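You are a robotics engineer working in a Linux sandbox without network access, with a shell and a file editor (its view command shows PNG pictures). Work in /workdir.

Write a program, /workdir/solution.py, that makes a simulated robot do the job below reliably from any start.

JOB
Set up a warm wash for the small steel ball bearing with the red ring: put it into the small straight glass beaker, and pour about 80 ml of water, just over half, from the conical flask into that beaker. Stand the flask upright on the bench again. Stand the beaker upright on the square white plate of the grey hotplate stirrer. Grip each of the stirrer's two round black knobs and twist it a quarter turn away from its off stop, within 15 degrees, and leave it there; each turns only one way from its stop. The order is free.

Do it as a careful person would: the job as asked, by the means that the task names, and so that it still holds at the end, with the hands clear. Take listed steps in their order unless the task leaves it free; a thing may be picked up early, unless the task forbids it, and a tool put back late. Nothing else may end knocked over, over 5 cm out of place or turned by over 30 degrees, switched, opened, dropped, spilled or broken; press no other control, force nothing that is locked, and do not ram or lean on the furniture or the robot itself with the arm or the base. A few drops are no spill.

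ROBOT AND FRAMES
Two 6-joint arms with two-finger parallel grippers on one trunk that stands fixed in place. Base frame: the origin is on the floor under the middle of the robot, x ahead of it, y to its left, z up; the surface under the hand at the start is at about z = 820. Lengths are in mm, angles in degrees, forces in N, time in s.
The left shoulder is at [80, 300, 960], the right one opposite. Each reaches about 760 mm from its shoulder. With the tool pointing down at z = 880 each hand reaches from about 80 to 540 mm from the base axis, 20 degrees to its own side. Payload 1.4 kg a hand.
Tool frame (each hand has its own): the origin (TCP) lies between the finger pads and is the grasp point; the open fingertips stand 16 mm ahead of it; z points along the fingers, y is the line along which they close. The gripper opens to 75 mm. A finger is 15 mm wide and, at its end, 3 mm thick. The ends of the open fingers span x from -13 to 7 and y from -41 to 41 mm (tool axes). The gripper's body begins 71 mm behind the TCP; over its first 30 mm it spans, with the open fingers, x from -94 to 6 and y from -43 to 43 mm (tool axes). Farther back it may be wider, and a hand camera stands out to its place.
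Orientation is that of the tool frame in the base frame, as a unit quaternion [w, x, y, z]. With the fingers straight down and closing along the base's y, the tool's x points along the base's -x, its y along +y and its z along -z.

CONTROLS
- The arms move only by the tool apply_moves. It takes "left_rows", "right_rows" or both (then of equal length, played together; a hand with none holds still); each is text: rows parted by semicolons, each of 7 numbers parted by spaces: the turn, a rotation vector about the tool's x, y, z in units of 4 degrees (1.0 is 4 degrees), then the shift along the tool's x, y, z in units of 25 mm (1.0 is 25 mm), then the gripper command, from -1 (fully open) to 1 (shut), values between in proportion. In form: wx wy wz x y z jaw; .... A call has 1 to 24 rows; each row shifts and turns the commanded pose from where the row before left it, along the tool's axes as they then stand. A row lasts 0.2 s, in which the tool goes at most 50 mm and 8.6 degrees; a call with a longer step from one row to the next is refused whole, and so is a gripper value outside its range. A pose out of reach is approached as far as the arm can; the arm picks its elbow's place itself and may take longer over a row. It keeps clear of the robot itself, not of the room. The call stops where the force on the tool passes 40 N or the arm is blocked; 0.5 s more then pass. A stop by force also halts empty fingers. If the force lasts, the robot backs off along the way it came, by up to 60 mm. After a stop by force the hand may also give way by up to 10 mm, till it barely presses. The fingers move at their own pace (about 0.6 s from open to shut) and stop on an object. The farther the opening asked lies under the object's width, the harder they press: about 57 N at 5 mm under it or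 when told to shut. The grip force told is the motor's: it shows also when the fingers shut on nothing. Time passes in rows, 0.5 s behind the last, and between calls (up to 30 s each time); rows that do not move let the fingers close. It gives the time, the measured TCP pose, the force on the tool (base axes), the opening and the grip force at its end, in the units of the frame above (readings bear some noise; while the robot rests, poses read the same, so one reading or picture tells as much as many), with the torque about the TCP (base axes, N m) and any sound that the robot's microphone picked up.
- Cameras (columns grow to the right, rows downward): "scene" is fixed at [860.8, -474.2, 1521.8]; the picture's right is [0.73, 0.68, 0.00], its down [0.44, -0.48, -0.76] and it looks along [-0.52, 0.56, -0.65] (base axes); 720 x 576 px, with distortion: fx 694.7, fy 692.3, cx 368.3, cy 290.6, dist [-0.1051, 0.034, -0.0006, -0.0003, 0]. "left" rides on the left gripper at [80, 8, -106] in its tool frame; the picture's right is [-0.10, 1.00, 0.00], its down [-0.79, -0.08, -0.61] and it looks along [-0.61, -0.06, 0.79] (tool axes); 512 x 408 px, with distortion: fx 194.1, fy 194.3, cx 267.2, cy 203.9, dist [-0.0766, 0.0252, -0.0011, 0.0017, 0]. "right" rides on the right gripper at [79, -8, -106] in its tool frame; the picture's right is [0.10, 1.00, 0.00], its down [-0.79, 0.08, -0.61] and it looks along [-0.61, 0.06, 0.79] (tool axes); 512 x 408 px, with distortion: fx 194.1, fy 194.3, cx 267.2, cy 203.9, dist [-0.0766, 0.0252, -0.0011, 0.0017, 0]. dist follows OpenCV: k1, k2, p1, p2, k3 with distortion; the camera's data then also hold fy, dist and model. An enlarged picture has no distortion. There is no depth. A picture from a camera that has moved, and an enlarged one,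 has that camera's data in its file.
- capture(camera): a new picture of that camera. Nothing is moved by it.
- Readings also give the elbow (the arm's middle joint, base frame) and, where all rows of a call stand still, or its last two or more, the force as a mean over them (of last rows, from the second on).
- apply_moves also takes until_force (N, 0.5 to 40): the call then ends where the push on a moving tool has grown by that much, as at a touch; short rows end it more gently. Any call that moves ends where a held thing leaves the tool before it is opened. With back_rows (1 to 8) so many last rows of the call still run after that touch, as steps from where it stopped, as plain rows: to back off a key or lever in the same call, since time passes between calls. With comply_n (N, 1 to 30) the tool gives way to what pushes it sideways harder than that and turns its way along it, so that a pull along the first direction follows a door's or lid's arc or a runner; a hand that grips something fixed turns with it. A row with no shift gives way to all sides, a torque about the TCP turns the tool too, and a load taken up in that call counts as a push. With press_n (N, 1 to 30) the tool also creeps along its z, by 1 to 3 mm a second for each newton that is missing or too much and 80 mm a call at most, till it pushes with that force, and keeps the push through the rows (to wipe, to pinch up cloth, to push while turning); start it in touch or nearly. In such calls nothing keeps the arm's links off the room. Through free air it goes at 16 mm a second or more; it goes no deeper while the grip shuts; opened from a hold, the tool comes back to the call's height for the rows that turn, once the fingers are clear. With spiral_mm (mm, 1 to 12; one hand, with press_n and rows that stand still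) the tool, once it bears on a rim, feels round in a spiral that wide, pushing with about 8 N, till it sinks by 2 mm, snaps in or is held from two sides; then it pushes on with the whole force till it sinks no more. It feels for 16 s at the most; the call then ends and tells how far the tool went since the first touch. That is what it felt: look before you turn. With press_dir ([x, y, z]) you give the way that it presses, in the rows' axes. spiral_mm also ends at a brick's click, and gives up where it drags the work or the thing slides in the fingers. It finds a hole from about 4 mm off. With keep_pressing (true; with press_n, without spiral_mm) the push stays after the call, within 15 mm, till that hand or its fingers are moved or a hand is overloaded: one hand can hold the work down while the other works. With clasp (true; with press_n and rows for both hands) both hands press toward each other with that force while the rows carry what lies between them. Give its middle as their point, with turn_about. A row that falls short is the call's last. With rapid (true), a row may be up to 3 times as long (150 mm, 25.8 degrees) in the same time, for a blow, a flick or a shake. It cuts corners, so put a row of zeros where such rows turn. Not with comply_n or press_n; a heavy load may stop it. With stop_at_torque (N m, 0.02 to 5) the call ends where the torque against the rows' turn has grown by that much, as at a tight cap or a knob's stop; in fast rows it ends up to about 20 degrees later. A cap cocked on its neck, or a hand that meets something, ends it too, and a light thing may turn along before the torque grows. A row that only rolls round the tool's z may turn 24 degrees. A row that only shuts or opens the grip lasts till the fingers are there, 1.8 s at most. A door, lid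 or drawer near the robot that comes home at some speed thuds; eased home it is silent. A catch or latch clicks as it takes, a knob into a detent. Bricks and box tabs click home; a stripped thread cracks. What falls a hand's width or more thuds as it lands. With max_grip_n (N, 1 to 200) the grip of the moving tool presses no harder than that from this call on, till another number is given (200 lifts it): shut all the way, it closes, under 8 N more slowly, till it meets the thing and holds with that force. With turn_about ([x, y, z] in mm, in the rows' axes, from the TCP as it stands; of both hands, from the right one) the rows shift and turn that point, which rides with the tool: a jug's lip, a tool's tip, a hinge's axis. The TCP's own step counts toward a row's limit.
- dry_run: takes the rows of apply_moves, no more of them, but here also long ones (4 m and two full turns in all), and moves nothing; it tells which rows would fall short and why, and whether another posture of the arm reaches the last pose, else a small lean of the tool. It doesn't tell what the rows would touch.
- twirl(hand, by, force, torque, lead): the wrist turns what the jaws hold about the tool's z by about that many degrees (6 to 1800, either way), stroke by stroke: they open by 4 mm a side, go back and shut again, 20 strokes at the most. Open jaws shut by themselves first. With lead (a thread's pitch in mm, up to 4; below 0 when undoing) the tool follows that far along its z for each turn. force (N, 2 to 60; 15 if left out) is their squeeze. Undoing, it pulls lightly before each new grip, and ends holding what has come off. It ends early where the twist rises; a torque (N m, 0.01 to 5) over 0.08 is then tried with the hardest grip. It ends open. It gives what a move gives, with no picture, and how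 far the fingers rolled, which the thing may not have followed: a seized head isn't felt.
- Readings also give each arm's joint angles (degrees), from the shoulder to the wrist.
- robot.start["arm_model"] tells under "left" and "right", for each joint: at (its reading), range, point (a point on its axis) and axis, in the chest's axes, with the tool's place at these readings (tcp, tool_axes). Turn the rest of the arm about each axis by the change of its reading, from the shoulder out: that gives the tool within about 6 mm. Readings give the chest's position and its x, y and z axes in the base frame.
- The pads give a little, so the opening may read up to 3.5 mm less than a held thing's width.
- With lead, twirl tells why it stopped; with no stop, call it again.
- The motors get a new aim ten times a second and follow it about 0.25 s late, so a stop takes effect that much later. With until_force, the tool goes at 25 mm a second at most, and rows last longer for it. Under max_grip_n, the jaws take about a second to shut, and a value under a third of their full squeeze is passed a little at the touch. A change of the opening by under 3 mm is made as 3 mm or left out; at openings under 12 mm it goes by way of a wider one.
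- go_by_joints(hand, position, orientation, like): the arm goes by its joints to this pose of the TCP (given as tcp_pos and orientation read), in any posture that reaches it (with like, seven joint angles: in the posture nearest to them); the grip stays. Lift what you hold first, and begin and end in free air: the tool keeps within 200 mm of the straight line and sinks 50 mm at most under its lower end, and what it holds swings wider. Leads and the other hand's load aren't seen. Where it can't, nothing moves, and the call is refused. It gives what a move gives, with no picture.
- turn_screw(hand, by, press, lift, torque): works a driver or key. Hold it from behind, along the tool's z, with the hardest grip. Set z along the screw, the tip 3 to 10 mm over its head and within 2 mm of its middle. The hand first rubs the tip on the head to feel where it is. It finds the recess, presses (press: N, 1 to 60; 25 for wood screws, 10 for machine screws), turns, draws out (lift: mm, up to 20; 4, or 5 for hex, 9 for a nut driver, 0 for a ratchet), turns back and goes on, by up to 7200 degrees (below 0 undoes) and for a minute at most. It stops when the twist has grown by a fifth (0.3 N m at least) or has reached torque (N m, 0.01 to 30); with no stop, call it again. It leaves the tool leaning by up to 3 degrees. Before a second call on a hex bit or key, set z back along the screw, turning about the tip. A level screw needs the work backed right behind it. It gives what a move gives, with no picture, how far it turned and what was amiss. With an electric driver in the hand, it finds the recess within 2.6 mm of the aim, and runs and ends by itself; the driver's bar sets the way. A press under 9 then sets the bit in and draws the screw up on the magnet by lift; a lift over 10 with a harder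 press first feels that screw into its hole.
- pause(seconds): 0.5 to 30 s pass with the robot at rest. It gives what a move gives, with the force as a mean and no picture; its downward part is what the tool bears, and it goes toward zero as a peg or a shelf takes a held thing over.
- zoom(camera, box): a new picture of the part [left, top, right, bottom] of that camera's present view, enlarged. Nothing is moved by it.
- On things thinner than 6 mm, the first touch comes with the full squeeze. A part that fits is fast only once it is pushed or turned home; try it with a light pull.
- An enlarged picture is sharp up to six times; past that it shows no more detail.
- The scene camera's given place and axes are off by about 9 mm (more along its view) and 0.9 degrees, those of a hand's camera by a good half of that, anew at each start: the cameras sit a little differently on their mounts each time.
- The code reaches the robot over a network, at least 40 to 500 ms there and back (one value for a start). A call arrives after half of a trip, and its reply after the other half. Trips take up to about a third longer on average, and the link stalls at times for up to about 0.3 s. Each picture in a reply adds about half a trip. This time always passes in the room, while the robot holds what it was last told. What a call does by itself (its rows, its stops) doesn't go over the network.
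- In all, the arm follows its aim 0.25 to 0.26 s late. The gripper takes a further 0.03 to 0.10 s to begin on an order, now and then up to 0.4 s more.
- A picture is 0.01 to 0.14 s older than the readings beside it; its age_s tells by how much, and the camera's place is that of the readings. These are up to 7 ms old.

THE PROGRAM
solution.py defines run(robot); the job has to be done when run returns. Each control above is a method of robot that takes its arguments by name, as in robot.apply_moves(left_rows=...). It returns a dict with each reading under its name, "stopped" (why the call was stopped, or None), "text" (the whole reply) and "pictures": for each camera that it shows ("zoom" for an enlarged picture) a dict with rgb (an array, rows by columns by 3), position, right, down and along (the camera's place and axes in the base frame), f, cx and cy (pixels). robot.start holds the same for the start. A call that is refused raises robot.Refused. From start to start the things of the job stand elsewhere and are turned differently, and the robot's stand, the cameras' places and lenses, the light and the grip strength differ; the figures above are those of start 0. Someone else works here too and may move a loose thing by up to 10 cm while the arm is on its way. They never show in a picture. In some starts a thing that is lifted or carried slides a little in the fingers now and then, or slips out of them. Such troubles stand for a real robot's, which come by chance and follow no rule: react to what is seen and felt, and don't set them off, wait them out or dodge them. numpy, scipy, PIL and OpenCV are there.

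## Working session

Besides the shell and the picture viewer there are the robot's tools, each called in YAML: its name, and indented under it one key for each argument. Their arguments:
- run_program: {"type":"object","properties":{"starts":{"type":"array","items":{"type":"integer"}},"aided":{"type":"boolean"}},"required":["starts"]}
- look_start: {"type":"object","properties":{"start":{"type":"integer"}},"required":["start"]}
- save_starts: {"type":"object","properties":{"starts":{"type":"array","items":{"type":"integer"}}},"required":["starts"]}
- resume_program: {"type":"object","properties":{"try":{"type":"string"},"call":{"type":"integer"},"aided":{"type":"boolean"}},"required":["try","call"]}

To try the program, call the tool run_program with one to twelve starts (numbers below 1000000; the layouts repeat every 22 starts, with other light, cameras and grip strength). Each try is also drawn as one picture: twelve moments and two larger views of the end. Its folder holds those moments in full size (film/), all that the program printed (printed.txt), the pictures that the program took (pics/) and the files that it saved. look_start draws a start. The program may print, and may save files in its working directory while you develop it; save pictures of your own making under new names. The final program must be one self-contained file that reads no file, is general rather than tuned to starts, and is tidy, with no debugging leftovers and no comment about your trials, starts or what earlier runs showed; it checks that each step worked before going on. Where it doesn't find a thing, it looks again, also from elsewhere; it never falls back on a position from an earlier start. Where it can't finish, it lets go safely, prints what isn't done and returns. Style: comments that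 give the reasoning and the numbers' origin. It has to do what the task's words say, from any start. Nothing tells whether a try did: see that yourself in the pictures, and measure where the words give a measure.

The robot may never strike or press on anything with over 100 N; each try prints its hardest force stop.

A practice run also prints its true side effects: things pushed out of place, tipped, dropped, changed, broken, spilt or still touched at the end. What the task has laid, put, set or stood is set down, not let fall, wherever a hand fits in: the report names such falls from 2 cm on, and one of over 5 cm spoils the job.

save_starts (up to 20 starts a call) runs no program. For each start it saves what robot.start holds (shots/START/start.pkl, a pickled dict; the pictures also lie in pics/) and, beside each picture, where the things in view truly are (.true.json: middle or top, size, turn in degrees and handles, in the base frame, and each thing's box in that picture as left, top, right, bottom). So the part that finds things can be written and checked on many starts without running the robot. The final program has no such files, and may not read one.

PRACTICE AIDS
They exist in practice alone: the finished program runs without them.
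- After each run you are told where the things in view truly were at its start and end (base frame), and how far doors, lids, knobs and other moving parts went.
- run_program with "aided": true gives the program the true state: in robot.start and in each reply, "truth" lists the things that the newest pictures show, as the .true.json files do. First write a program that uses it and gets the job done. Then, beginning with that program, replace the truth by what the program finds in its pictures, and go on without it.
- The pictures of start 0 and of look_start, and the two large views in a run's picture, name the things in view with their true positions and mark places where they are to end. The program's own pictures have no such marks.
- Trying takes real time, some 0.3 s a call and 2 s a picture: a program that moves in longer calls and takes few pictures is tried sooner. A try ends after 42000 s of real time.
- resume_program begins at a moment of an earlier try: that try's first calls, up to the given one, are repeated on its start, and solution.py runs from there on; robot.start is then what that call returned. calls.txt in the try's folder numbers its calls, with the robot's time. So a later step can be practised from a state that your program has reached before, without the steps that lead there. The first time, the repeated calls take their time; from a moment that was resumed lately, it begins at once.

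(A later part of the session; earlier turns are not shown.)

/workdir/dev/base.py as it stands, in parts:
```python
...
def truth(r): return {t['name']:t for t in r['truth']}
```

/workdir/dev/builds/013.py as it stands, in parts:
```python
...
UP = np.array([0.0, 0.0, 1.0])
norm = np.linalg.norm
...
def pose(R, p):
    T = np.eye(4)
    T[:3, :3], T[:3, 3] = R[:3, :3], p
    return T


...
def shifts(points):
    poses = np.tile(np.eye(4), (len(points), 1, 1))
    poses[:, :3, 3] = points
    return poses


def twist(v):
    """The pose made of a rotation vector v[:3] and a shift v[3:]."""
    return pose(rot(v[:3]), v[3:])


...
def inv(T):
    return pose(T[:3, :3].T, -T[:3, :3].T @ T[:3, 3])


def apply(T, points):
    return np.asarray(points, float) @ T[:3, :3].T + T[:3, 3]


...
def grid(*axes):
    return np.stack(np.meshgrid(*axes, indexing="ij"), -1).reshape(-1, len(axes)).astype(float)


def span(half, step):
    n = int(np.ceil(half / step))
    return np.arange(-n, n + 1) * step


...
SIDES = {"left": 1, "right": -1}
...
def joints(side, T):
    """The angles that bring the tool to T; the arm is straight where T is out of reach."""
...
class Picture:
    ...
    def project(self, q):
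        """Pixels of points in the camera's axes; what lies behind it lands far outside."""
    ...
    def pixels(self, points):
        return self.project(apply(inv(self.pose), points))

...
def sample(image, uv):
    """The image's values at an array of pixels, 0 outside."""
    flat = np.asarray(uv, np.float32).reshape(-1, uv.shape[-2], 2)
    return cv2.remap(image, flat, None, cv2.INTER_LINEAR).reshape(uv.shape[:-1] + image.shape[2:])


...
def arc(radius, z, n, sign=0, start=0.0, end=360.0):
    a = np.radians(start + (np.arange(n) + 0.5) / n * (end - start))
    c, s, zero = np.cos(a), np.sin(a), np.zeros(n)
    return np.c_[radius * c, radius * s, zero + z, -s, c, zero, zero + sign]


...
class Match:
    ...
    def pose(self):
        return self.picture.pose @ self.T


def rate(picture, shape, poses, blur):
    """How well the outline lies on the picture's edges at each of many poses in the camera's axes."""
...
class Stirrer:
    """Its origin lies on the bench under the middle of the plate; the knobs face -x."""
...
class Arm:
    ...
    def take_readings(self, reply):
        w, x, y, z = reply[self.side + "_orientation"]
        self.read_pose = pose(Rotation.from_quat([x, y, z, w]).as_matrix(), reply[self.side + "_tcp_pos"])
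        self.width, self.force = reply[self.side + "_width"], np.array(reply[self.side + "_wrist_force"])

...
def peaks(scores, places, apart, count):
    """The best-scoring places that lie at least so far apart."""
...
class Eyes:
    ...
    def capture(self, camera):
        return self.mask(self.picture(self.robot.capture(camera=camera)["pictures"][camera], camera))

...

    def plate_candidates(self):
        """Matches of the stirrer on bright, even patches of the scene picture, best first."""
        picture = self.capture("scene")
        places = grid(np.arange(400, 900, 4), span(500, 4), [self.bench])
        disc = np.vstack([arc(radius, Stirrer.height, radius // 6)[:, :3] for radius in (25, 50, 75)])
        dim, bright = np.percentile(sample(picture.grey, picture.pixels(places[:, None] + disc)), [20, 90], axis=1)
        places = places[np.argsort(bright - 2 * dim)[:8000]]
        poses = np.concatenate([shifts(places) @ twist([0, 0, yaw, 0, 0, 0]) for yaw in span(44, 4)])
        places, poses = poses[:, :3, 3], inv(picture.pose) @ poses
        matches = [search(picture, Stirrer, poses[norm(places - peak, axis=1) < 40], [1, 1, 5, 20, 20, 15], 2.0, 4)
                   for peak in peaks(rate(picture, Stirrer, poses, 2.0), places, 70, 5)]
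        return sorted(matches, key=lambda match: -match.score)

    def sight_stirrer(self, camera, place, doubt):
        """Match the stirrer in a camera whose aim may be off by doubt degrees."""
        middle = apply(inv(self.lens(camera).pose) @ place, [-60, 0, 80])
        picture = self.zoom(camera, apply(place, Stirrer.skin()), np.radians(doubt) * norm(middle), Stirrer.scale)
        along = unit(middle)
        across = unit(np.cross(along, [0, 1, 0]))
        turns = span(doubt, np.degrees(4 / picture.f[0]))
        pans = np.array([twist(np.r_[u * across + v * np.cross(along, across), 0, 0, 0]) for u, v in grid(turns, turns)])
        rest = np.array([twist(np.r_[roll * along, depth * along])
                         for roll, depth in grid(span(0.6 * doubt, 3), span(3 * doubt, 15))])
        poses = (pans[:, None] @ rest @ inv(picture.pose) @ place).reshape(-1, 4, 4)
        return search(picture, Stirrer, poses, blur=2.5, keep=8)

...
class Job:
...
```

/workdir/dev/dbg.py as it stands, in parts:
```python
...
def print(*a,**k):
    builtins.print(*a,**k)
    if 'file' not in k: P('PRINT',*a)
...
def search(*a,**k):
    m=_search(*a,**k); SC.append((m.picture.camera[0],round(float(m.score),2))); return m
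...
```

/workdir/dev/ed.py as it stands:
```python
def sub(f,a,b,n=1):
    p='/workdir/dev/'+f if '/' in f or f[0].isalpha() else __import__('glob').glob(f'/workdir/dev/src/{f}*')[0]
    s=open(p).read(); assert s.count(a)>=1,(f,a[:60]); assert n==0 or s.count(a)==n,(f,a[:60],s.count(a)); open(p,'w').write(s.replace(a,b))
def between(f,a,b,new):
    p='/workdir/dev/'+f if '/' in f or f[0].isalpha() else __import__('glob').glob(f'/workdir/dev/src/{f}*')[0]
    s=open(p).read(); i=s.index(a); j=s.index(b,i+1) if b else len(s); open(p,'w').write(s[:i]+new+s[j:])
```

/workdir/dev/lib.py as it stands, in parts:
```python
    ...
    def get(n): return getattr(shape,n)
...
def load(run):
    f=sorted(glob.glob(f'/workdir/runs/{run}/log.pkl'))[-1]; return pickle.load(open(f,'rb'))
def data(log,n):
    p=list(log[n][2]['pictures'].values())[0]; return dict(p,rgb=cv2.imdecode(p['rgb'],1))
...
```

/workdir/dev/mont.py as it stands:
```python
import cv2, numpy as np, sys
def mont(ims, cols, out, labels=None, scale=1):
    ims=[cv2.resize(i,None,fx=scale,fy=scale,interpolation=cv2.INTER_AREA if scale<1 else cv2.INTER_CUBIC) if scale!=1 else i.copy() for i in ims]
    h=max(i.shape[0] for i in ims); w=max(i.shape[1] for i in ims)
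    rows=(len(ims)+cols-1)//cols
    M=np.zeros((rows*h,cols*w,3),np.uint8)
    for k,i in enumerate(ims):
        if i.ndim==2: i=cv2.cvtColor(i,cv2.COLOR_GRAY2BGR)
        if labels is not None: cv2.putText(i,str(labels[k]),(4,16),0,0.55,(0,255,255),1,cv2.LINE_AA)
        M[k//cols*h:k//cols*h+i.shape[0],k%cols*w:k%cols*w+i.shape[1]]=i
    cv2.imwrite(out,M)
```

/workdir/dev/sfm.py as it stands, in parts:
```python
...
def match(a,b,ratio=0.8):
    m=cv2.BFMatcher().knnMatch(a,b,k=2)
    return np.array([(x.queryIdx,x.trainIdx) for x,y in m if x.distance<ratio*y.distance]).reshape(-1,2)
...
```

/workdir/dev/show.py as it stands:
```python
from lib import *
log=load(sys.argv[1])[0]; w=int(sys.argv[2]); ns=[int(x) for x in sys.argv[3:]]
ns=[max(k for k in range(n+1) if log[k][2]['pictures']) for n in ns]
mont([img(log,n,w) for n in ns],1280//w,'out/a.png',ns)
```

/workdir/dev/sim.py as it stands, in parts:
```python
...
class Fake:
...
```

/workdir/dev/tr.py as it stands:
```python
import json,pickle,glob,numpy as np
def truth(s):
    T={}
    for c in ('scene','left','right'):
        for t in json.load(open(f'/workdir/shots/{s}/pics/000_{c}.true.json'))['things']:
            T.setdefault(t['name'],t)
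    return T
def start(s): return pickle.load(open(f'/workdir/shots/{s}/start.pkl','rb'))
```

```bash
cd /workdir; for d in runs/01[3-8]_*; do echo == $d; grep -E '\] (line|PRINT|pointer|let go|STOP|SOUND|cpu|red|took)' $d/dbg.txt | sed 's/ lag .*//' | cut -c1-170; done
```

```text
== runs/013_start0
[44 39s 2.0m] line flask [(150, 0.49), (105, 0.16)]
[47 39s 2.1m] PRINT The beaker holds 0 ml of water.
[51 39s 2.2m] red False
[70 76s 2.9m] took bearing 41.0 [349.5 118.1 851.2] <350 119 850 t0>
[79 88s 3.4m] let go bearing <486 32 901 t1> <487 34 867 t0>
[86 94s 3.6m] red True
[120 126s 4.7m] took beaker 67.7 [488.2  26.1 889.6] <485 30 886 t1>
[129 146s 5.7m] let go beaker <689 -72 972 t10> 
[154 174s 6.5m] took flask 50.0 [ 449.3 -221.5  906.2] <453 -217 903 t3>
[162 186s 6.8m] let go flask <463 -319 893 t0> 
[176 202s 7.3m] pointer 1.1 ('l', 0.89) [-1.8  1.7 -1.8] [270.0, 0.0]
[182 214s 7.6m] pointer 90.3 ('l', 0.91) [ 1.8 -2.6 -0.1] [180.5, 0.0]
[191 226s 8.0m] pointer 2.6 ('r', 0.89) [-2.3  4.   0.5] [180.5, 0.0]
[197 239s 8.3m] pointer 92.2 ('r', 0.89) [ 2.6 -2.5 -2.3] [180.3, 90.3]
[198 243s 8.4m] PRINT The job is done.
[198 243s 8.4m] cpu 41 miss [ 2.5 12.5 31. ]
== runs/013_start13
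[41 37s 1.9m] line flask [(150, 0.57), (138, -0.04)]
[44 37s 1.9m] PRINT The beaker holds 0 ml of water.
[48 37s 2.1m] red False
[63 74s 2.7m] took bearing 40.7 [468.4 -98.6 846.9] <464 -98 845 t1>
[70 84s 3.1m] let go bearing <597 56 902 t1> <599 56 867 t0>
[77 91s 3.3m] red True
[99 118s 4.1m] took beaker 69.5 [591.   54.3 883.3] <594 55 881 t2>
[108 135s 5.0m] let go beaker <712 -117 969 t2> 
[125 154s 5.5m] pointer 1.3 ('l', 0.88) [0.3 3.  0.9] [270.0, 0.0]
[131 166s 5.9m] pointer 90.7 ('l', 0.86) [ 0.2 -2.9 -2. ] [180.0, 0.0]
[140 178s 6.2m] pointer 2.6 ('r', 0.91) [-1.7  2.8  0.5] [180.0, 0.0]
[146 190s 6.5m] pointer 92.0 ('r', 0.9) [ 2.3 -2.3 -0.9] [180.0, 90.4]
[147 194s 6.6m] PRINT The job is done.
[147 194s 6.6m] cpu 31 miss [2.5 5.1 8.8]
== runs/013_start2
[42 35s 1.7m] line flask [(151, 0.52), (139, 0.09)]
[45 35s 1.8m] PRINT The beaker holds 0 ml of water.
[49 35s 1.9m] red False
[66 64s 2.4m] took bearing 40.9 [497.   53.  847.5] <492 54 847 t0>
[73 74s 2.8m] let go bearing <365 182 906 t1> <369 182 867 t0>
[80 80s 3.0m] red True
[101 101s 3.7m] took beaker 70.8 [367.6 185.1 888.8] <364 186 886 t1>
[107 118s 4.5m] let go beaker <712 -11 968 t1> 
[120 134s 5.0m] pointer 2.0 ('l', 0.88) [-0.1  2.  -3.7] [270.0, 0.0]
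[126 146s 5.4m] pointer 91.1 ('l', 0.89) [ 1.3 -2.9  0.7] [179.8, 0.0]
[133 156s 5.6m] pointer 2.3 ('l', 0.87) [ 0.5  1.7 -5.2] [179.8, 0.0]
[140 169s 6.0m] pointer 91.6 ('l', 0.88) [ 1.9 -2.8 -0.2] [179.9, 90.2]
[141 174s 6.0m] PRINT The job is done.
[141 174s 6.0m] cpu 28 miss [1.8 5.8 7.9]
== runs/013_start3
[42 35s 1.8m] line flask [(152, 0.51), (105, 0.13)]
[45 35s 1.9m] PRINT The beaker holds 0 ml of water.
[49 35s 2.0m] red False
[67 65s 2.6m] took bearing 40.9 [343.4  30.6 848.9] <340 32 848 t1>
[75 75s 3.0m] let go bearing <577 146 905 t1> <580 148 867 t0>
[82 81s 3.2m] red True
[103 101s 3.9m] took beaker 69.7 [578.7 143.8 890.8] <575 145 889 t1>
[109 115s 4.7m] let go beaker <702 -12 969 t2> 
[122 131s 5.2m] pointer 0.5 ('l', 0.86) [ 0.2 -0.4 -0.6] [270.0, 0.0]
[128 143s 5.5m] pointer 90.0 ('l', 0.89) [ 0.2 -1.8 -2. ] [180.2, 0.0]
[135 154s 5.8m] pointer -0.1 ('r', 0.93) [-0.8  0.4  2.4] [180.2, 0.0]
[142 166s 6.2m] pointer 89.9 ('r', 0.9) [ 1.3  1.8 -2.2] [180.1, 89.6]
[143 171s 6.3m] PRINT The job is done.
[143 171s 6.3m] cpu 31 miss [ 1.9  3.7 10.3]
== runs/013_start5
[41 36s 1.8m] line flask [(150, 0.61), (203, 0.05)]
[44 36s 1.8m] PRINT The beaker holds 0 ml of water.
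[48 36s 2.0m] red False
[65 68s 2.5m] took bearing 40.7 [490.9   4.5 843.9] <488 3 843 t1>
[71 77s 2.9m] let go bearing <411 87 906 t1> <413 84 867 t0>
[78 83s 3.1m] red True
[97 104s 3.8m] took beaker 68.0 [413.3  83.  890.8] <411 84 888 t1>
[98 107s 3.9m] STOPPED stopped in row 6 (right hand): the held thing left the tool; the commanded pose is now the measured one
[98 107s 3.9m] PRINT Trouble: the beaker has slipped out of the hand.
[122 136s 4.8m] took beaker 68.0 [431.8  77.6 887.8] <430 76 885 t1>
[130 153s 5.5m] let go beaker <743 -23 968 t1> 
[152 181s 6.3m] took flask 50.4 [ 442.  -127.6  905.3] <442 -124 903 t3>
[160 192s 6.6m] let go flask <451 -267 893 t1> 
[173 206s 7.0m] pointer 0.3 ('l', 0.87) [-0.4  0.7  1.4] [270.0, 0.0]
[181 220s 7.4m] pointer 89.3 ('l', 0.91) [ 0.4 -2.3 -2.4] [180.6, 0.0]
[189 231s 7.7m] pointer 1.7 ('r', 0.87) [-3.9 -0.5  3.2] [180.6, 0.0]
[195 243s 8.1m] pointer 91.4 ('r', 0.89) [ 2.5 -1.7 -0.7] [180.5, 90.4]
[196 247s 8.2m] PRINT The job is done.
[196 247s 8.2m] cpu 45 miss [ 2.7  6.  15.5]
== runs/013_start6
[42 40s 1.9m] line flask [(149, 0.55), (200, 0.07)]
[45 40s 2.0m] PRINT The beaker holds 0 ml of water.
[49 40s 2.1m] red False
[65 80s 2.7m] took bearing 40.0 [492.8 266.  851.6] <492 264 851 t0>
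[71 89s 3.1m] let go bearing <398 266 906 t0> <401 267 867 t0>
[78 95s 3.4m] red True
[102 124s 4.2m] took beaker 69.2 [398.8 264.8 892.9] <397 264 892 t0>
[111 143s 5.1m] let go beaker <764 190 973 t12> 
[128 163s 5.7m] pointer -0.3 ('l', 0.81) [-1.8 -0.2  6.2] [270.0, 0.0]
[134 176s 6.0m] pointer 91.2 ('l', 0.91) [ 1.5 -1.1 -9.9] [180.1, 0.0]
[143 188s 6.3m] pointer -0.9 ('l', 0.83) [-1.2 -0.3  4.7] [180.1, 0.0]
[149 201s 6.7m] pointer 91.1 ('l', 0.91) [ 1.6 -1.5 -8.4] [180.0, 90.4]
[150 206s 6.8m] PRINT The job is done.
[150 206s 6.8m] cpu 32 miss [1.7 3.5 7.7]
```

```bash
cd /workdir; awk -F'[[ ]' '$2>=104 && $2<=135' runs/013_start0/dbg.txt | cut -c1-220; echo; awk -F'[[ ]' '$2>=100 && $2<=116' runs/013_start6/dbg.txt | cut -c1-220; cd dev; cat > tl.py <<'E'
from lib import *
log,MV,_=load(sys.argv[1]); k=-1; nm={'b':'bearing','k':'water beaker','f':'conical flask'}[sys.argv[4]]
np.set_printoptions(precision=1)
for n,(c,kw,r) in enumerate(log):
    if c!='apply_moves': continue
    if int(sys.argv[2])<=n<=int(sys.argv[3]):
        s=[x for x in SIDES if x+'_rows' in kw][0]; t={x['name']:x for x in r.get('truth') or []}.get(nm,{})
        w,x,y,z=r[s+'_orientation']; T=pose(Rotation.from_quat([x,y,z,w]).as_matrix(),r[s+'_tcp_pos'])
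        print(n,r['t'],s[0],kw[s+'_rows'].count(';')+1,T[:3,3],joints(s,T).round(),r[s+'_width'],r[s+'_finger_force'],r[s+'_wrist_force'],t.get('centre'),t.get('tilt'),r['text'].split('\n')[0][:110] if 'reach' in r['text'] or r['stopped'] or 'ound' in r['text'] else '')
E
python3 tl.py 013_start0 117 131 k; echo; python3 tl.py 013_start6 100 113 k; echo; python3 tl.py 013_start5 95 102 k
```

```text
[106 103s 4.2m]  sight flask [546.  534.  821.1] [('s', 0.28, 1.0, [1.8, 2.4, 3.1]), ('l', 0.24, 1.0, [-2.4, -8.7, 4.1]), ('r', 0.41, 0.83, [4.1, 6.2, 0.3])]
[109 103s 4.3m]  sight beaker [486.4  27.8 821.2] [('s', 0.23, 1.0, [-9.4, -21.4, -0.3]), ('l', 0.72, 0.96, [4.0, -4.2, -3.0]), ('r', 0.64, 1.0, [-0.3, 5.4, 0.3])]
[109 103s 4.3m]  look beaker [485.6  31.1 821.3] err [-0.4 -0.9  1.3]
[111 113s 4.4m]  sight beaker [485.6  31.1 821.3] [('r', 0.51, 1.0, [5.0, -0.6, 2.5])]
[111 113s 4.4m]  look beaker [492.8  31.7 821.5] err [ 6.8 -0.3  1.5]
[113 116s 4.4m]  sight beaker [492.8  31.7 821.5] [('r', 0.65, 1.0, [-6.3, -4.4, 1.7])]
[113 116s 4.5m]  look beaker [488.   28.  821.6] err [ 2.  -4.   1.6]
[119 124s 4.6m]  jaws right 0 -> 67.7 tcp [484.6  27.  882.7] yaw/pitch 14 25 F [-0.9 -1.1  0.5]
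[120 126s 4.7m] took beaker 67.7 [488.2  26.1 889.6] <485 30 886 t1> lag [-0.   1.8  0.8  1.9 -0.3 -0.3] sag [ 0.   0.7  0.5  1.7 -0.3  0. ]
[124 134s 5.2m]  load beaker None [('s', 0.44), ('l', 0.52)] [  0.9 -13.1  -2.    6.7   6.4   1.9] mid [707.4 -63.4 987.6] 13.0 (was 0.2 ) <706 -62 991 t1>
[129 146s 5.7m] let go beaker <689 -72 972 t10> 
[130 147s 5.7m]  jaws right 75.0 -> 74.9 tcp [683.8 -84.4 972.4] yaw/pitch 21 38 F [-1.1  0.5  1.6]
[135 154s 5.9m]  sight beaker [695.3 -74.  921.4] [('s', 0.48, 1.0, [11.1, 7.7, -3.5]), ('l', 0.69, 1.0, [-18.1, -5.0, -0.3]), ('r', 0.63, 0.98, [-18.9, -6.5, -0.1])]
[135 154s 5.9m]  look beaker [677.6 -79.7 921.4] err [-2.4 -5.7  1.4]

[101 122s 4.1m]  jaws left 0 -> 69.2 tcp [397.7 266.  887.7] yaw/pitch -42 21 F [ 0.  -0.2 -0.6]
[102 124s 4.2m] took beaker 69.2 [398.8 264.8 892.9] <397 264 892 t0> lag [ 0.   0.8  0.8  1.5 -0.7 -0. ] sag [ 0.   0.4  0.4  1.2 -0.6  0. ]
[106 133s 4.7m]  load beaker None [('s', 0.82), ('r', 0.53)] [ 1.7 11.3 -4.5 11.4 -5.2 -6.3] mid [739.9 181.7 985.7] 12.6 (was 0.4 ) <750 187 989 t0>
[111 143s 5.1m] let go beaker <764 190 973 t12> 
[112 145s 5.2m]  jaws left 75.0 -> 75.0 tcp [761.2 190.6 997. ] yaw/pitch -8 10 F [ 0.4  0.4 -0.2]
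117 121.3 r 7 [481.2  33.  888.4] [ 45.  60. -38. -28. -28.  17.] 74.9 0.0 [-3.2, -1.8, 2.3] [486.0, 32.0, 867.0] 0 
118 122.2 r 1 [481.9  32.8 889.4] [ 45.  60. -38. -27. -28.  17.] 74.9 0.1 [-2.4, -2.3, -0.3] [486.0, 32.0, 867.0] 0 
119 123.8 r 1 [481.8  33.  889.4] [ 45.  60. -38. -27. -27.  17.] 67.7 56.9 [-0.9, -1.1, 0.5] [486.0, 32.0, 868.0] 0 
120 125.7 r 6 [482.1  31.4 909.8] [ 45.  62. -34. -28. -27.  16.] 67.7 56.9 [-0.2, -0.3, -6.3] [485.0, 30.0, 886.0] 1 
121 130.0 r 15 [ 528.3   10.8 1053.9] [ 39.  68.  -2. -27. -20.  12.] 67.7 57.0 [-6.8, -5.8, -5.7] [531.0, 11.0, 1031.0] 1 
122 133.5 r 14 [ 702.7  -65.5 1015. ] [ 20.  37.   8. -24.   1.   2.] 67.7 57.1 [-9.6, -3.3, -5.1] [706.0, -62.0, 991.0] 1 
125 138.3 r 10 [681.2 -79.2 999.9] [ 19.  29.  20. -35.   3.   3.] 67.7 56.5 [8.0, 3.0, 1.1] [676.0, -75.0, 973.0] 12 
126 139.6 r 3 [682.4 -77.6 997.3] [ 19.  30.  18. -35.   3.   3.] 67.7 57.0 [7.7, 3.2, 3.6] [679.0, -74.0, 973.0] 12 
127 140.9 r 3 [683.8 -78.  997.1] [ 19.  30.  18. -34.   3.   3.] 67.7 57.0 [-4.4, -1.0, -1.7] [681.0, -74.0, 973.0] 11 
128 143.6 r 10 [689.5 -77.4 998.1] [ 19.  28.  19. -33.   3.   3.] 67.7 56.9 [8.2, 2.5, 3.1] [686.0, -74.0, 972.0] 10 
129 146.1 r 9 [691.8 -76.5 995.8] [ 19.  29.  18. -33.   3.   3.] 67.7 56.7 [4.3, 1.5, 4.5] [689.0, -72.0, 972.0] 10 
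130 147.0 r 1 [683.5 -78.9 979.7] [ 19.  28.  17. -36.   3.   3.] 74.9 0.0 [-1.1, 0.5, 1.6] [681.0, -74.0, 967.0] 0 
131 149.5 r 9 [627.2 -99.8 989.3] [ 18.  52.  -0. -37.   3.   3.] 74.9 0.2 [7.4, 3.0, 1.3] [680.0, -74.0, 967.0] 0 

100 119.7 l 1 [399.5 265.1 888.8] [ 14.  90. -50. -35. -51.  29.] 75.0 0.0 [-0.6, -1.1, -0.5] [398.0, 265.0, 867.0] 0 
101 121.7 l 1 [397.6 264.5 887.1] [ 14.  90. -50. -36. -52.  30.] 69.2 57.9 [0.0, -0.2, -0.6] [398.0, 265.0, 868.0] 0 
102 123.7 l 6 [396.8 265.3 911.8] [ 14.  96. -41. -36. -52.  30.] 69.2 58.0 [-0.4, -0.6, -4.1] [397.0, 264.0, 892.0] 0 
103 128.6 l 19 [ 504.6  241.1 1046.1] [  3.  91.  -9. -27. -33.  16.] 69.2 57.5 [-4.6, 0.5, -3.7] [503.0, 242.0, 1027.0] 1 
104 132.9 l 18 [ 753.5  186.  1009.8] [ -9.  29.  13. -22.  -1.   2.] 68.5 53.6 [-6.4, 1.0, -2.8] [750.0, 187.0, 989.0] 0 
107 138.0 l 10 [762.3 188.8 994.3] [ -9.  36.  -6. -12.   0.   6.] 68.5 53.6 [9.9, -1.3, -1.1] [763.0, 191.0, 973.0] 11 
108 138.9 l 1 [762.2 189.6 998.7] [ -9.  36.  -6. -11.   0.   6.] 68.5 52.3 [7.9, -1.5, -2.4] [763.0, 190.0, 977.0] 11 
109 139.9 l 1 [ 763.6  189.4 1000.7] [ -9.  36.  -6. -11.  -0.   6.] 68.5 53.8 [-4.3, 0.3, -1.7] [764.0, 190.0, 980.0] 12 
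110 141.7 l 5 [762.5 188.9 993.9] [ -9.  36.  -7. -11.   0.   6.] 68.5 53.1 [-1.1, -0.5, -0.5] [763.0, 191.0, 974.0] 12 
111 143.0 l 3 [763.  189.2 992.4] [ -9.  36.  -8. -11.   0.   6.] 68.5 53.3 [-2.8, 1.0, 1.2] [764.0, 190.0, 973.0] 12 
112 144.8 l 1 [762.8 190.  992.7] [ -9.  36.  -8. -11.   0.   6.] 75.0 0.1 [0.4, 0.4, -0.2] [770.0, 189.0, 967.0] 0 
113 147.4 l 9 [702.7 200.9 977.8] [ -9.  50. -22. -12.  -0.   7.] 75.0 0.1 [7.6, -1.3, -0.8] [770.0, 189.0, 967.0] 0 

95 100.9 r 7 [402.9  87.7 920.8] [ 49.  66. -51. -10.  -2.   0.] 74.9 0.1 [-2.4, -2.8, 0.8] [413.0, 84.0, 867.0] 0 
96 102.4 r 1 [403.1  87.7 920.7] [ 49.  66. -51. -10.  -2.   0.] 68.0 54.8 [-2.7, -2.8, 1.2] [412.0, 85.0, 868.0] 0 
97 104.3 r 6 [402.5  86.9 943.2] [ 49.  70. -45. -10.  -1.  -0.] 68.0 54.5 [0.1, 0.6, -5.0] [411.0, 84.0, 888.0] 1 
98 107.0 r 18 [ 405.1   87.5 1027. ] [ 49.  80. -28.  -7.  -2.   0.] 0.0 42.3 [0.9, -0.1, 0.4] [432.0, 78.0, 867.0] 0 t: 107.0
99 108.2 r 1 [ 405.2   87.3 1027. ] [ 49.  80. -28.  -7.  -2.   0.] 74.9 0.1 [-0.4, 0.7, -0.4] [432.0, 78.0, 867.0] 0 
100 110.7 r 9 [ 363.9   42.1 1022.6] [ 49.  93. -30.  -7.  -2.   0.] 74.9 0.2 [2.3, 2.8, 0.7] [432.0, 78.0, 867.0] 0 
101 114.3 r 15 [ 298.7 -300.1 1046.2] [ -8. 128.  18. -45.  15. -17.] 74.9 0.1 [-0.5, 1.7, -2.9] [432.0, 78.0, 867.0] 0 
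```

```bash
cd /workdir; grep -E 'sight|survey|look' runs/013_start0/dbg.txt | awk -F'[[ ]' '$2<=106' | sed -E 's/ [0-9]+s [0-9.]+m\]//; s/[(),]//g' | tr -d "'" | grep -v bearing | cut -c1-150; cd dev; python3 show.py 013_start0 320 42 43 44 93 94 107 123 124
```

```text
[29  sight flask [ 459.  -219.   821.3] [s 0.24 1.0 [-4.1 11.7 0.7] l 0.63 1.0 [-4.4 5.3 3.1] r 0.7 1.0 [3.9 2.1 -4.1]]
[29  look flask [ 458.4 -218.6  821.4] err [-3.6 -3.6  1.4]
[32  sight beaker [483.   27.  821.4] [s 0.23 1.0 [-11.7 -7.4 0.1] l 0.73 1.0 [8.0 -3.8 -3.0] r 0.76 1.0 [4.2 4.3 0.3]]
[32  look beaker [486.4  28.7 821.4] err [-0.6 -5.3  1.4]
[35  sight measuring jug [546.  375.  821.4] [s 0.23 1.0 [-1.5 21.1 -1.2] l 0.71 0.97 [12.7 1.9 -5.9] r 0.6 1.0 [10.3 7.6 -1.6]]
[35  look measuring jug [553.3 376.8 821.3] err [16.3 -4.2  1.3]
[35 survey st err [-1.5 -4.   1.4] [709.5 -69.  821.4] yaw -0.2 L [-0.4 -0.4 -0.4 -3.6 -1.   1.1  0.8 -0.5 -1.5] R [ 0.  -0.1  0.2 -1.8 -1.1 -1.7 -3.5
[38  sight beaker [486.9  28.6 821.4] [s 0.24 1.0 [-15.3 -9.2 0.0] l 0.72 1.0 [4.7 -5.3 -2.8] r 0.76 1.0 [1.0 2.1 -0.2]]
[38  look beaker [487.1  28.4 821.4] err [ 0.1 -5.6  1.4]
[41  sight flask [ 458.7 -219.4  821.4] [s 0.24 1.0 [-4.8 12.3 0.9] l 0.63 1.0 [-2.6 5.3 2.4] r 0.69 1.0 [0.8 0.7 0.5]]
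[41  look flask [ 459.2 -218.6  821.4] err [-2.8 -3.6  1.4]
[44  sight flask [ 459.2 -218.6  821.4] [s 0.25 1.0 [-4.4 11.5 0.2] l 0.65 1.0 [-4.6 6.6 3.2] r 0.7 1.0 [3.2 1.0 -3.6]]
[44  look flask [ 458.7 -218.9  821.4] err [-3.3 -3.9  1.4]
[47  sight beaker [487.1  28.7 821.4] [s 0.24 1.0 [-14.7 -10.0 0.2] l 0.72 1.0 [4.8 -5.2 -3.1] r 0.77 1.0 [0.3 1.7 0.0]]
[47  look beaker [487.1  28.7 821.5] err [ 0.1 -5.3  1.5]
[50  sight beaker [487.1  28.7 821.5] [s 0.24 1.0 [-15.5 -9.1 0.2] l 0.72 1.0 [4.7 -5.0 -3.1] r 0.77 1.0 [0.4 1.4 -0.0]]
[50  look beaker [487.2  28.6 821.5] err [ 0.2 -5.4  1.5]
[58  sight beaker [487.3  28.6 821.4] [s 0.22 1.0 [-19.0 -3.9 0.1] l 0.71 1.0 [-1.2 -0.8 -1.2] r 0.76 1.0 [0.8 1.6 -0.2]]
[58  look beaker [485.9  28.5 821.4] err [-1.1 -5.5  1.4]
[60  sight flask [ 458.6 -219.2  821.3] [s 0.25 1.0 [-5.1 12.7 0.7] r 0.7 1.0 [1.4 0.6 -0.3]]
[60  look flask [ 459.6 -218.8  821.3] err [-2.4 -3.8  1.3]
[74  sight beaker [486.1  28.5 821.3] [s 0.25 0.84 [-14.8 -9.4 0.1] l 0.76 0.86 [2.1 1.5 -1.8] r 0.74 1.0 [1.9 2.0 -0.2]]
[74  look beaker [487.6  30.4 821.2] err [ 0.6 -3.6  1.2]
[85  sight beaker [487.6  30.4 821.2] [s 0.22 1.0 [-16.0 -12.7 0.0] l 0.72 1.0 [2.9 -7.1 -3.0] r 0.74 1.0 [-1.1 -1.7 0.1]]
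[85  look beaker [486.3  27.8 821.2] err [ 0.3 -4.2  1.2]
[89  sight beaker [486.3  27.8 821.2] [s 0.24 1.0 [-9.7 -21.3 -0.2] l 0.72 1.0 [3.9 -4.0 -2.7] r 0.75 1.0 [-0.0 0.8 0.2]]
[89  look beaker [486.3  27.9 821.2] err [ 0.3 -4.1  1.2]
[92  sight beaker [486.3  27.9 821.2] [s 0.22 1.0 [-14.9 -10.1 0.0] l 0.72 1.0 [3.8 -4.0 -2.7] r 0.75 1.0 [0.0 0.6 0.1]]
[92  look beaker [486.4  27.8 821.2] err [ 0.4 -4.2  1.2]
[94  sight flask [ 459.8 -218.8  821.1] [s 0.25 1.0 [-3.8 10.8 0.2]]
[100  sight flask [543.  303.  821.1] [s 0.3 1.0 [-0.2 6.1 -0.8] l 0.23 0.92 [16.9 -2.3 -1.4] r 0.34 1.0 [-6.6 -6.9 1.6]]
[103  sight flask [471.  372.  821.1] [s 0.19 1.0 [-14.1 20.5 0.4] l 0.27 1.0 [-4.6 1.8 2.9] r 0.41 0.74 [6.2 15.5 0.5]]
[106  sight flask [546.  534.  821.1] [s 0.28 1.0 [1.8 2.4 3.1] l 0.24 1.0 [-2.4 -8.7 4.1] r 0.41 0.83 [4.1 6.2 0.3]]
```

View /workdir/dev/out/a.png

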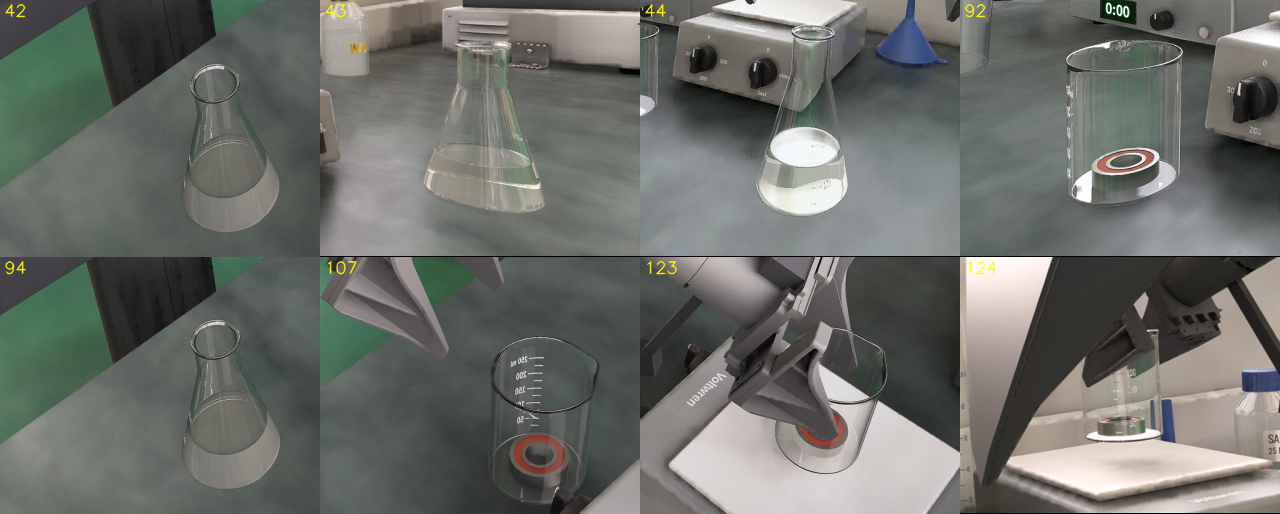

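```bash
cd /workdir; for d in runs/013_*; do echo $d; grep -E 'stirrer|survey' $d/dbg.txt | sed -E 's/^\[([0-9]+) [0-9]+s [0-9.]+m\]/\1/; s/ L \[.*misfit/ misfit/; s/ +/ /g' | cut -c1-170; done | head -40; cd dev; python3 show.py 013_start0 426 5 6 7 8 9 10
```

```text
runs/013_start0
6 stirrer left 0.49 0.97 [ 2.2 -8.1 4.8 23.5 41.9 62.3]
7 stirrer right 0.57 1.0 [ -5.7 1.6 -19.5 56. -44.7 -85.6]
8 stirrer left 0.86 0.78 [-0.6 -2.7 2.4 29.9 58.4 4.4]
9 stirrer right 0.9 0.84 [ 0.8 -0.6 0.2 20.9 44.5 -6.2]
10 stirrer scene 0.85 0.88 [ -2.7 1.4 1.1 5.8 -12.6 14.6]
12 stirrer left 0.94 0.96 [ 1.4 -1.7 1.1 5.5 7.4 10.2]
14 stirrer left 0.95 1.0 [-0.9 0.7 -0.7 1.8 -3.4 -7.3]
17 stirrer right 0.92 1.0 [ 0.3 -0.4 -0.2 5.8 5. -0.1]
19 stirrer right 0.97 1.0 [ 0.8 0.8 0.7 1.8 0.6 -0.9]
35 survey st err [-1.5 -4. 1.4] [709.5 -69. 821.4] yaw -0.2 misfit [2.6 0.8 1.8 1.2 2.3 3.7 1.7 1. 2. 0.6 0.6 1.2 0.8 0.7 0.8 0.9 0.4]
runs/013_start13
6 stirrer left 0.59 0.78 [-3.6 -6.4 0.9 40.7 25.8 62.8]
7 stirrer right 0.94 0.9 [-3.5 -4.1 2.8 29.7 -3. 41.7]
8 stirrer scene 0.97 1.0 [ 0.1 0.2 -0. -1. 1.8 0.8]
10 stirrer left 0.95 1.0 [ -3.1 -4.2 -0.1 10.2 -20.4 39.6]
12 stirrer left 0.96 1.0 [ 0.1 0.3 -0.1 1.8 0. -0.8]
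15 stirrer right 0.95 1.0 [0.4 0.2 0.3 1.2 4.6 0.2]
17 stirrer right 0.97 1.0 [0.7 0.5 0.7 3.6 0.1 1.4]
32 survey st err [ 0.7 -1.1 -0.3] [ 711.7 -116.1 819.7] yaw -0.1 misfit [0.8 0.8 1.2 0.8 1.1 1. 0.9 2.2 0.3 0.6 0.7 0.4 0.9 0.7 0.4 0.6 0.9 0.4 0.5]
runs/013_start2
6 stirrer left 0.92 0.82 [ -4.1 -1.1 0.9 -16.8 -8.3 19.8]
7 stirrer right 0.93 0.94 [ -2.3 0.6 0.1 -29. -12.8 -10.6]
8 stirrer scene 1.0 1.0 [ 0.1 -0.2 -0.1 0.5 3.6 -4.2]
10 stirrer left 0.98 1.0 [-0.8 0. -1.5 6.7 -3.5 2. ]
12 stirrer left 0.94 1.0 [-0.7 -0.4 -0.6 1.1 -2.6 2.6]
15 stirrer right 0.94 1.0 [-0. -0.6 0.6 4.6 8.3 4.9]
17 stirrer right 0.99 1.0 [0.9 0.4 1. 2.8 0.7 1. ]
33 survey st err [ 4.7 -1.4 -0.5] [715.7 -16.4 819.5] yaw -0.2 misfit [0.7 0.8 2.5 2.7 2.1 1.9 1.1 1.3 2.3 1.2 1.3 1.9 0.7 0.6 0.9 1. 0.8 0.9 0.5]
runs/013_start3
6 stirrer left 0.88 0.91 [ 0.8 1.7 1.6 -8.7 9.9 -20.4]
7 stirrer right 0.9 0.98 [ -0.8 3.8 -0.1 -23.5 -10.9 -40.2]
8 stirrer scene 1.0 1.0 [ 0.2 0.1 -0.1 0.3 0.6 0.4]
10 stirrer left 0.97 1.0 [-0.9 -0.1 -0.5 -0.5 -6.4 3.6]
12 stirrer left 0.95 1.0 [-0.7 -0.1 -0.3 2.9 -4.2 1.3]
15 stirrer right 0.94 1.0 [-0. -0.2 0.7 4.6 7.7 1.6]
17 stirrer right 0.98 1.0 [ 0.8 -0.1 0.5 -0.2 0.4 2. ]
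33 survey st err [ 0.3 -1.4 0.4] [711.3 -16.4 820.4] yaw -0.2 misfit [0.6 0.9 2.1 2.1 0.6 1.6 0.9 1.1 1.3 0.3 0.3 0.4 0.3 1. 0.7 0.6 0.5 1.1 0.8 0.8 0.3]
runs/013_start5
6 stirrer left 0.94 0.92 [ -0.9 2.5 0.9 -12.5 -22. -15.3]
```

View /workdir/dev/out/a.png

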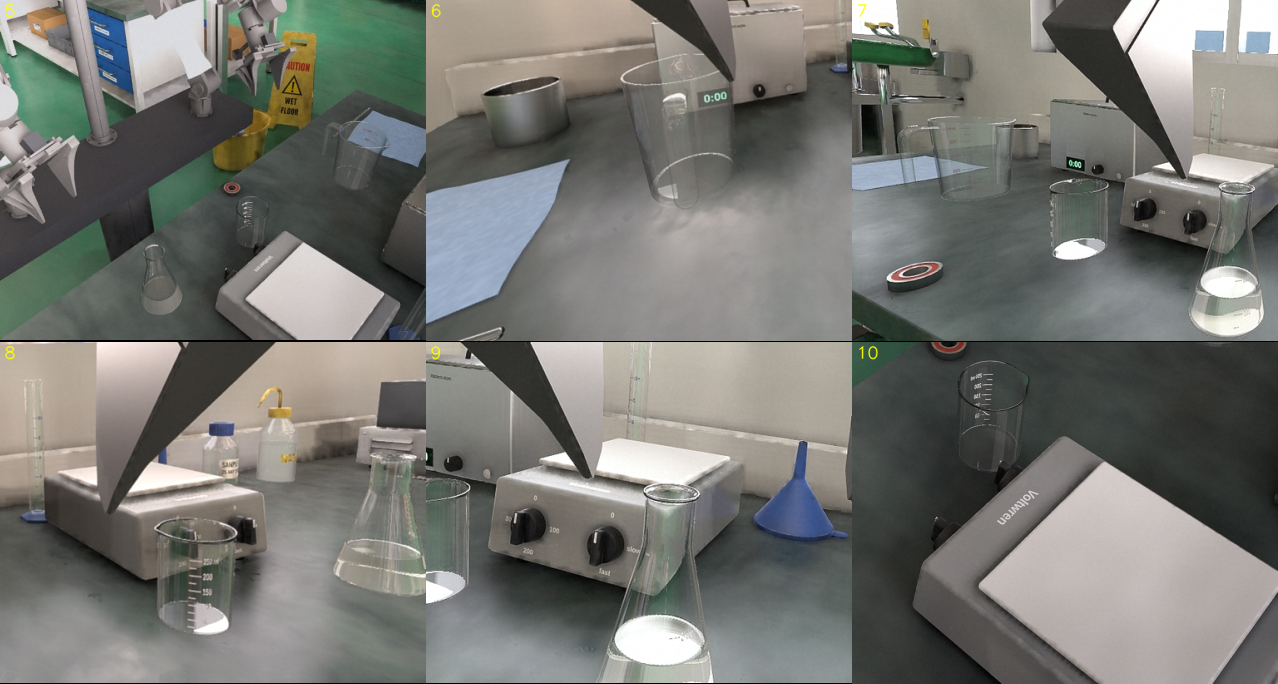

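```bash
cd /workdir/dev && python3 - <<'E'
from ed import *
between('60','    def plate_candidates','    def sight_stirrer','''    def plate_candidates(self):
        """Matches of the stirrer on evenly white squares of the scene picture, best first."""
        picture = self.capture("scene")
        white = picture.rgb.min(2).astype(np.float32)
        places = grid(np.arange(400, 900, 4), span(500, 4), [self.bench])
        disc = np.vstack([arc(radius, Stirrer.height, radius // 6)[:, :3] for radius in (25, 50, 75)])
        dim, bright = np.percentile(sample(white, picture.pixels(places[:, None] + disc)), [30, 90], axis=1)
        places = places[np.argsort(bright - 2 * dim)[:6000]]
        poses = np.concatenate([shifts(places) @ twist([0, 0, yaw, 0, 0, 0]) for yaw in span(44, 4)])
        places, poses = poses[:, :3, 3], inv(picture.pose) @ poses
        square = grid(span(80, 32)[1:-1] * 1.25, span(80, 32)[1:-1] * 1.25, [Stirrer.height], [1])

        def evenness(poses):
            """The share of the plate in view that is as white as its middle; the grey body is not."""
            uv = picture.project(square @ np.swapaxes(poses[..., :3, :], -1, -2))
            shades, seen = sample(white, uv), sample(picture.free, uv)
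            even = abs(shades / (np.median(shades, -1, keepdims=True) + 1) - 1) < 0.15
            return (even * seen).sum(-1) / np.maximum(seen.sum(-1), 0.67 * len(square))
        matches = [search(picture, Stirrer, poses[norm(places - peak, axis=1) < 20], [1, 1, 5, 20, 20, 15], 2.0, 4)
                   for peak in peaks(rate(picture, Stirrer, poses, 2.0) * evenness(poses), places, 30, 8)]
        return sorted(matches, key=lambda match: -match.score * evenness(match.T))[:4]

''')
sub('60',"span(80, 32)[1:-1] * 1.25","span(80, 40)",2)
E
cat > t19.py <<'E'
from sim import *
import time
def test(name,start,d,top,hide):
    r=Fake(); r.start=start; job=Job(r)
    if hide:
        for a in job.arms.values(): a.take_readings(hide)
    r.capture=lambda camera:{'pictures':{'scene':d}}; t=time.time()
    ms=job.eyes.plate_candidates(); e=[norm(apply(m.pose,100*UP)-top) for m in ms]
    return f'{name}:{ms[0].score:.2f}/{e[0]:.0f}'+('!!' if e[0]>min(e)+8 else '')
o=[]
for s in range(40):
    st=tr.start(s); o.append(test(s,st,st['pictures']['scene'],tr.truth(s)['plate']['top'],None))
for f in sorted(glob.glob('../runs/013_*')):
    log=load(f.split('/')[-1])[0]; s=int(f.split('start')[1]); o.append(test(f'r{s}',tr.start(s),data(log,5),tr.truth(s)['plate']['top'],log[4][2]))
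print(' '.join(o))
E
time python3 t19.py
```

```text
Traceback (most recent call last):
  File "/workdir/dev/t19.py", line 12, in <module>
    st=tr.start(s); o.append(test(s,st,st['pictures']['scene'],tr.truth(s)['plate']['top'],None))
                             ~~~~^^^^^^^^^^^^^^^^^^^^^^^^^^^^^^^^^^^^^^^^^^^^^^^^^^^^^^^^^^^^^^^
  File "/workdir/dev/t19.py", line 8, in test
    ms=job.eyes.plate_candidates(); e=[norm(apply(m.pose,100*UP)-top) for m in ms]
  File "/workdir/dev/src/60_eyes.py", line 124, in plate_candidates
    for peak in peaks(rate(picture, Stirrer, poses, 2.0) * evenness(poses), places, 30, 8)]
                                                           ~~~~~~~~^^^^^^^
  File "/workdir/dev/src/60_eyes.py", line 120, in evenness
    shades, seen = sample(white, uv), sample(picture.free, uv)
                   ~~~~~~^^^^^^^^^^^
  File "/workdir/dev/src/20_vision.py", line 77, in sample
    return cv2.remap(image, flat, None, cv2.INTER_LINEAR).reshape(uv.shape[:-1] + image.shape[2:])
           ~~~~~~~~~^^^^^^^^^^^^^^^^^^^^^^^^^^^^^^^^^^^^^
cv2.error: OpenCV(4.12.0) /io/opencv/modules/imgproc/src/imgwarp.cpp:1713: error: (-215:Assertion failed) dst.cols < SHRT_MAX && dst.rows < SHRT_MAX && src.cols < SHRT_MAX && src.rows < SHRT_MAX in function 'remap'


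real	0m1.532s
user	0m1.408s
sys	0m0.322s
```

```bash
cd /workdir/dev && python3 - <<'E'
from ed import *
between('20',"    flat = np.asarray(uv, np.float32)","\n\n\n# An outline","""    count = uv.size // 2  # remap takes no more than 32767 rows or columns
    flat = np.resize(uv.astype(np.float32), (count // 512 + 1, 512, 2))
    values = cv2.remap(image, flat, None, cv2.INTER_LINEAR).reshape((-1,) + image.shape[2:])
    return values[:count].reshape(uv.shape[:-1] + image.shape[2:])""")
E
time python3 t19.py
```

```text
Traceback (most recent call last):
  File "/workdir/dev/t19.py", line 14, in <module>
    log=load(f.split('/')[-1])[0]; s=int(f.split('start')[1]); o.append(test(f'r{s}',tr.start(s),data(log,5),tr.truth(s)['plate']['top'],log[4][2]))
                                                                                                 ~~~~^^^^^^^
  File "/workdir/dev/lib.py", line 83, in data
    p=list(log[n][2]['pictures'].values())[0]; return dict(p,rgb=cv2.imdecode(p['rgb'],1))
      ~~~~~~~~~~~~~~~~~~~~~~~~~~~~~~~~~~~~^^^
IndexError: list index out of range

real	1m9.798s
user	1m3.868s
sys	0m6.971s
```

```bash
cd /workdir/dev && python3 - <<'E'
from ed import *
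sub('t19.py',"s=int(f.split('start')[1]); o","s=int(f.split('start')[1]); n=[c[0] for c in log].index('capture'); m=max(k for k in range(n) if log[k][0]=='apply_moves'); o")
sub('t19.py',"data(log,5)","data(log,n)"); sub('t19.py',"log[4][2]","log[m][2]")
E
python3 t19.py; grep -h fingers ../runs/013_*/dbg.txt | cut -c1-80 | grep -B1 -A2 False
```

```text
0:0.99/24 1:0.99/9 2:0.99/22 3:1.00/8 4:1.00/12 5:1.00/12 6:1.00/12 7:0.99/7 8:1.00/21 9:1.00/12 10:0.99/21 11:0.99/9 12:0.48/373!! 13:0.99/33 14:1.00/18 15:0.99/22 16:0.99/19 17:1.00/15 18:1.00/14 19:1.00/17 20:0.99/17 21:1.00/15 22:0.99/21 23:1.00/18 24:0.99/25 25:0.99/10 26:0.98/23!! 27:1.00/15 28:1.00/16 29:1.00/17 30:1.00/22 31:0.99/17 32:1.00/21 33:0.99/13 34:1.00/13 35:0.99/29 36:1.00/10 37:1.00/25 38:1.00/11 39:0.98/14 r0:0.99/24 r13:0.99/33 r2:0.98/22 r3:1.00/8 r5:1.00/13 r6:0.59/261!!
[3 3s 0.1m]  fingers right True [ 0.   0.  -0.1  1.5  0.8  0.7]
[1 0s 0.0m]  fingers left False [0. 0. 0. 0. 0. 0.]
[3 4s 0.1m]  fingers left True [ 0.2 -0.1 -0.4 -1.4  1.5 -4.4]
[4 4s 0.1m]  fingers right True [ 0.1 -0.   0.2  2.4  3.5 -8. ]
```

```bash
cd /workdir/dev && python3 - <<'E'
from lib import *
log=load('013_start6')[0]; n=[c[0] for c in log].index('capture')
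ims=[cv2.resize(x[...,::-1],(426,341)) for x in (tr.start(12)['pictures']['scene']['rgb'],data(log,n)['rgb'],tr.start(26)['pictures']['scene']['rgb'])]
mont(ims,3,'out/a.png')
E
```

```text
(no output)
```

View /workdir/dev/out/a.png

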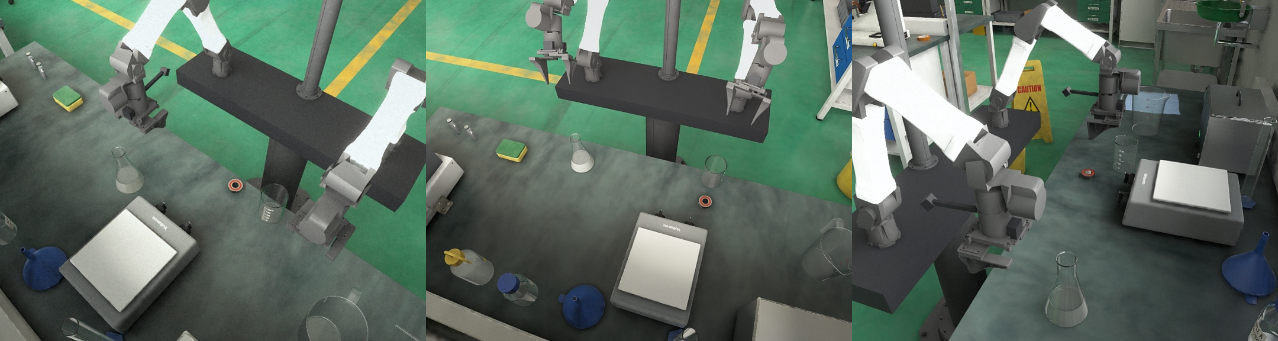

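```bash
cd /workdir/dev && python3 - <<'E'
from ed import *
between('60','    def plate_candidates','    def sight_stirrer','''    def plate_candidates(self):
        """Matches of the stirrer on the whitest squares of the scene picture, best first."""
        picture = self.capture("scene")
        white = picture.rgb.min(2) * picture.free
        square = grid(span(80, 40), span(80, 40), [Stirrer.height], [1])

        def whiteness(poses):  # the outline alone would also fit the edges of the grey body
            uv = picture.project(square @ np.swapaxes(poses[..., :3, :], -1, -2))
            return sample(white, uv).mean(-1) / np.maximum(sample(picture.free, uv).mean(-1), 0.67)
        poses = inv(picture.pose) @ shifts(grid(np.arange(400, 900, 4), span(500, 4), [self.bench]))
        poses = poses[np.argsort(-whiteness(poses))[:6000]]
        poses = np.concatenate([poses @ twist([0, 0, yaw, 0, 0, 0]) for yaw in span(44, 4)])
        places = poses[:, :3, 3]
        matches = [search(picture, Stirrer, poses[norm(places - peak, axis=1) < 20], [1, 1, 5, 20, 20, 15], 2.0, 4)
                   for peak in peaks(rate(picture, Stirrer, poses, 2.0) * whiteness(poses), places, 30, 8)]
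        return sorted(matches, key=lambda match: -match.score * whiteness(match.T))[:4]

''')
E
python3 t19.py
```

```text
0:0.99/24 1:0.99/9 2:0.99/22 3:1.00/8 4:1.00/12 5:1.00/12 6:1.00/12 7:0.99/7 8:1.00/21 9:1.00/12 10:0.99/21 11:0.99/9 12:1.00/19 13:0.99/33!! 14:1.00/18 15:0.99/22 16:0.99/19 17:1.00/15 18:1.00/14 19:1.00/17 20:0.99/17 21:1.00/15 22:0.99/21 23:1.00/18 24:0.99/25 25:0.99/10 26:0.98/23!! 27:1.00/15 28:1.00/16 29:1.00/17 30:1.00/22 31:0.99/17 32:1.00/21 33:0.99/13 34:1.00/13 35:0.99/29 36:1.00/9 37:1.00/25 38:1.00/11 39:0.98/14 r0:0.99/24 r13:0.99/33!! r2:0.98/22 r3:1.00/8 r5:1.00/13 r6:1.00/12
```

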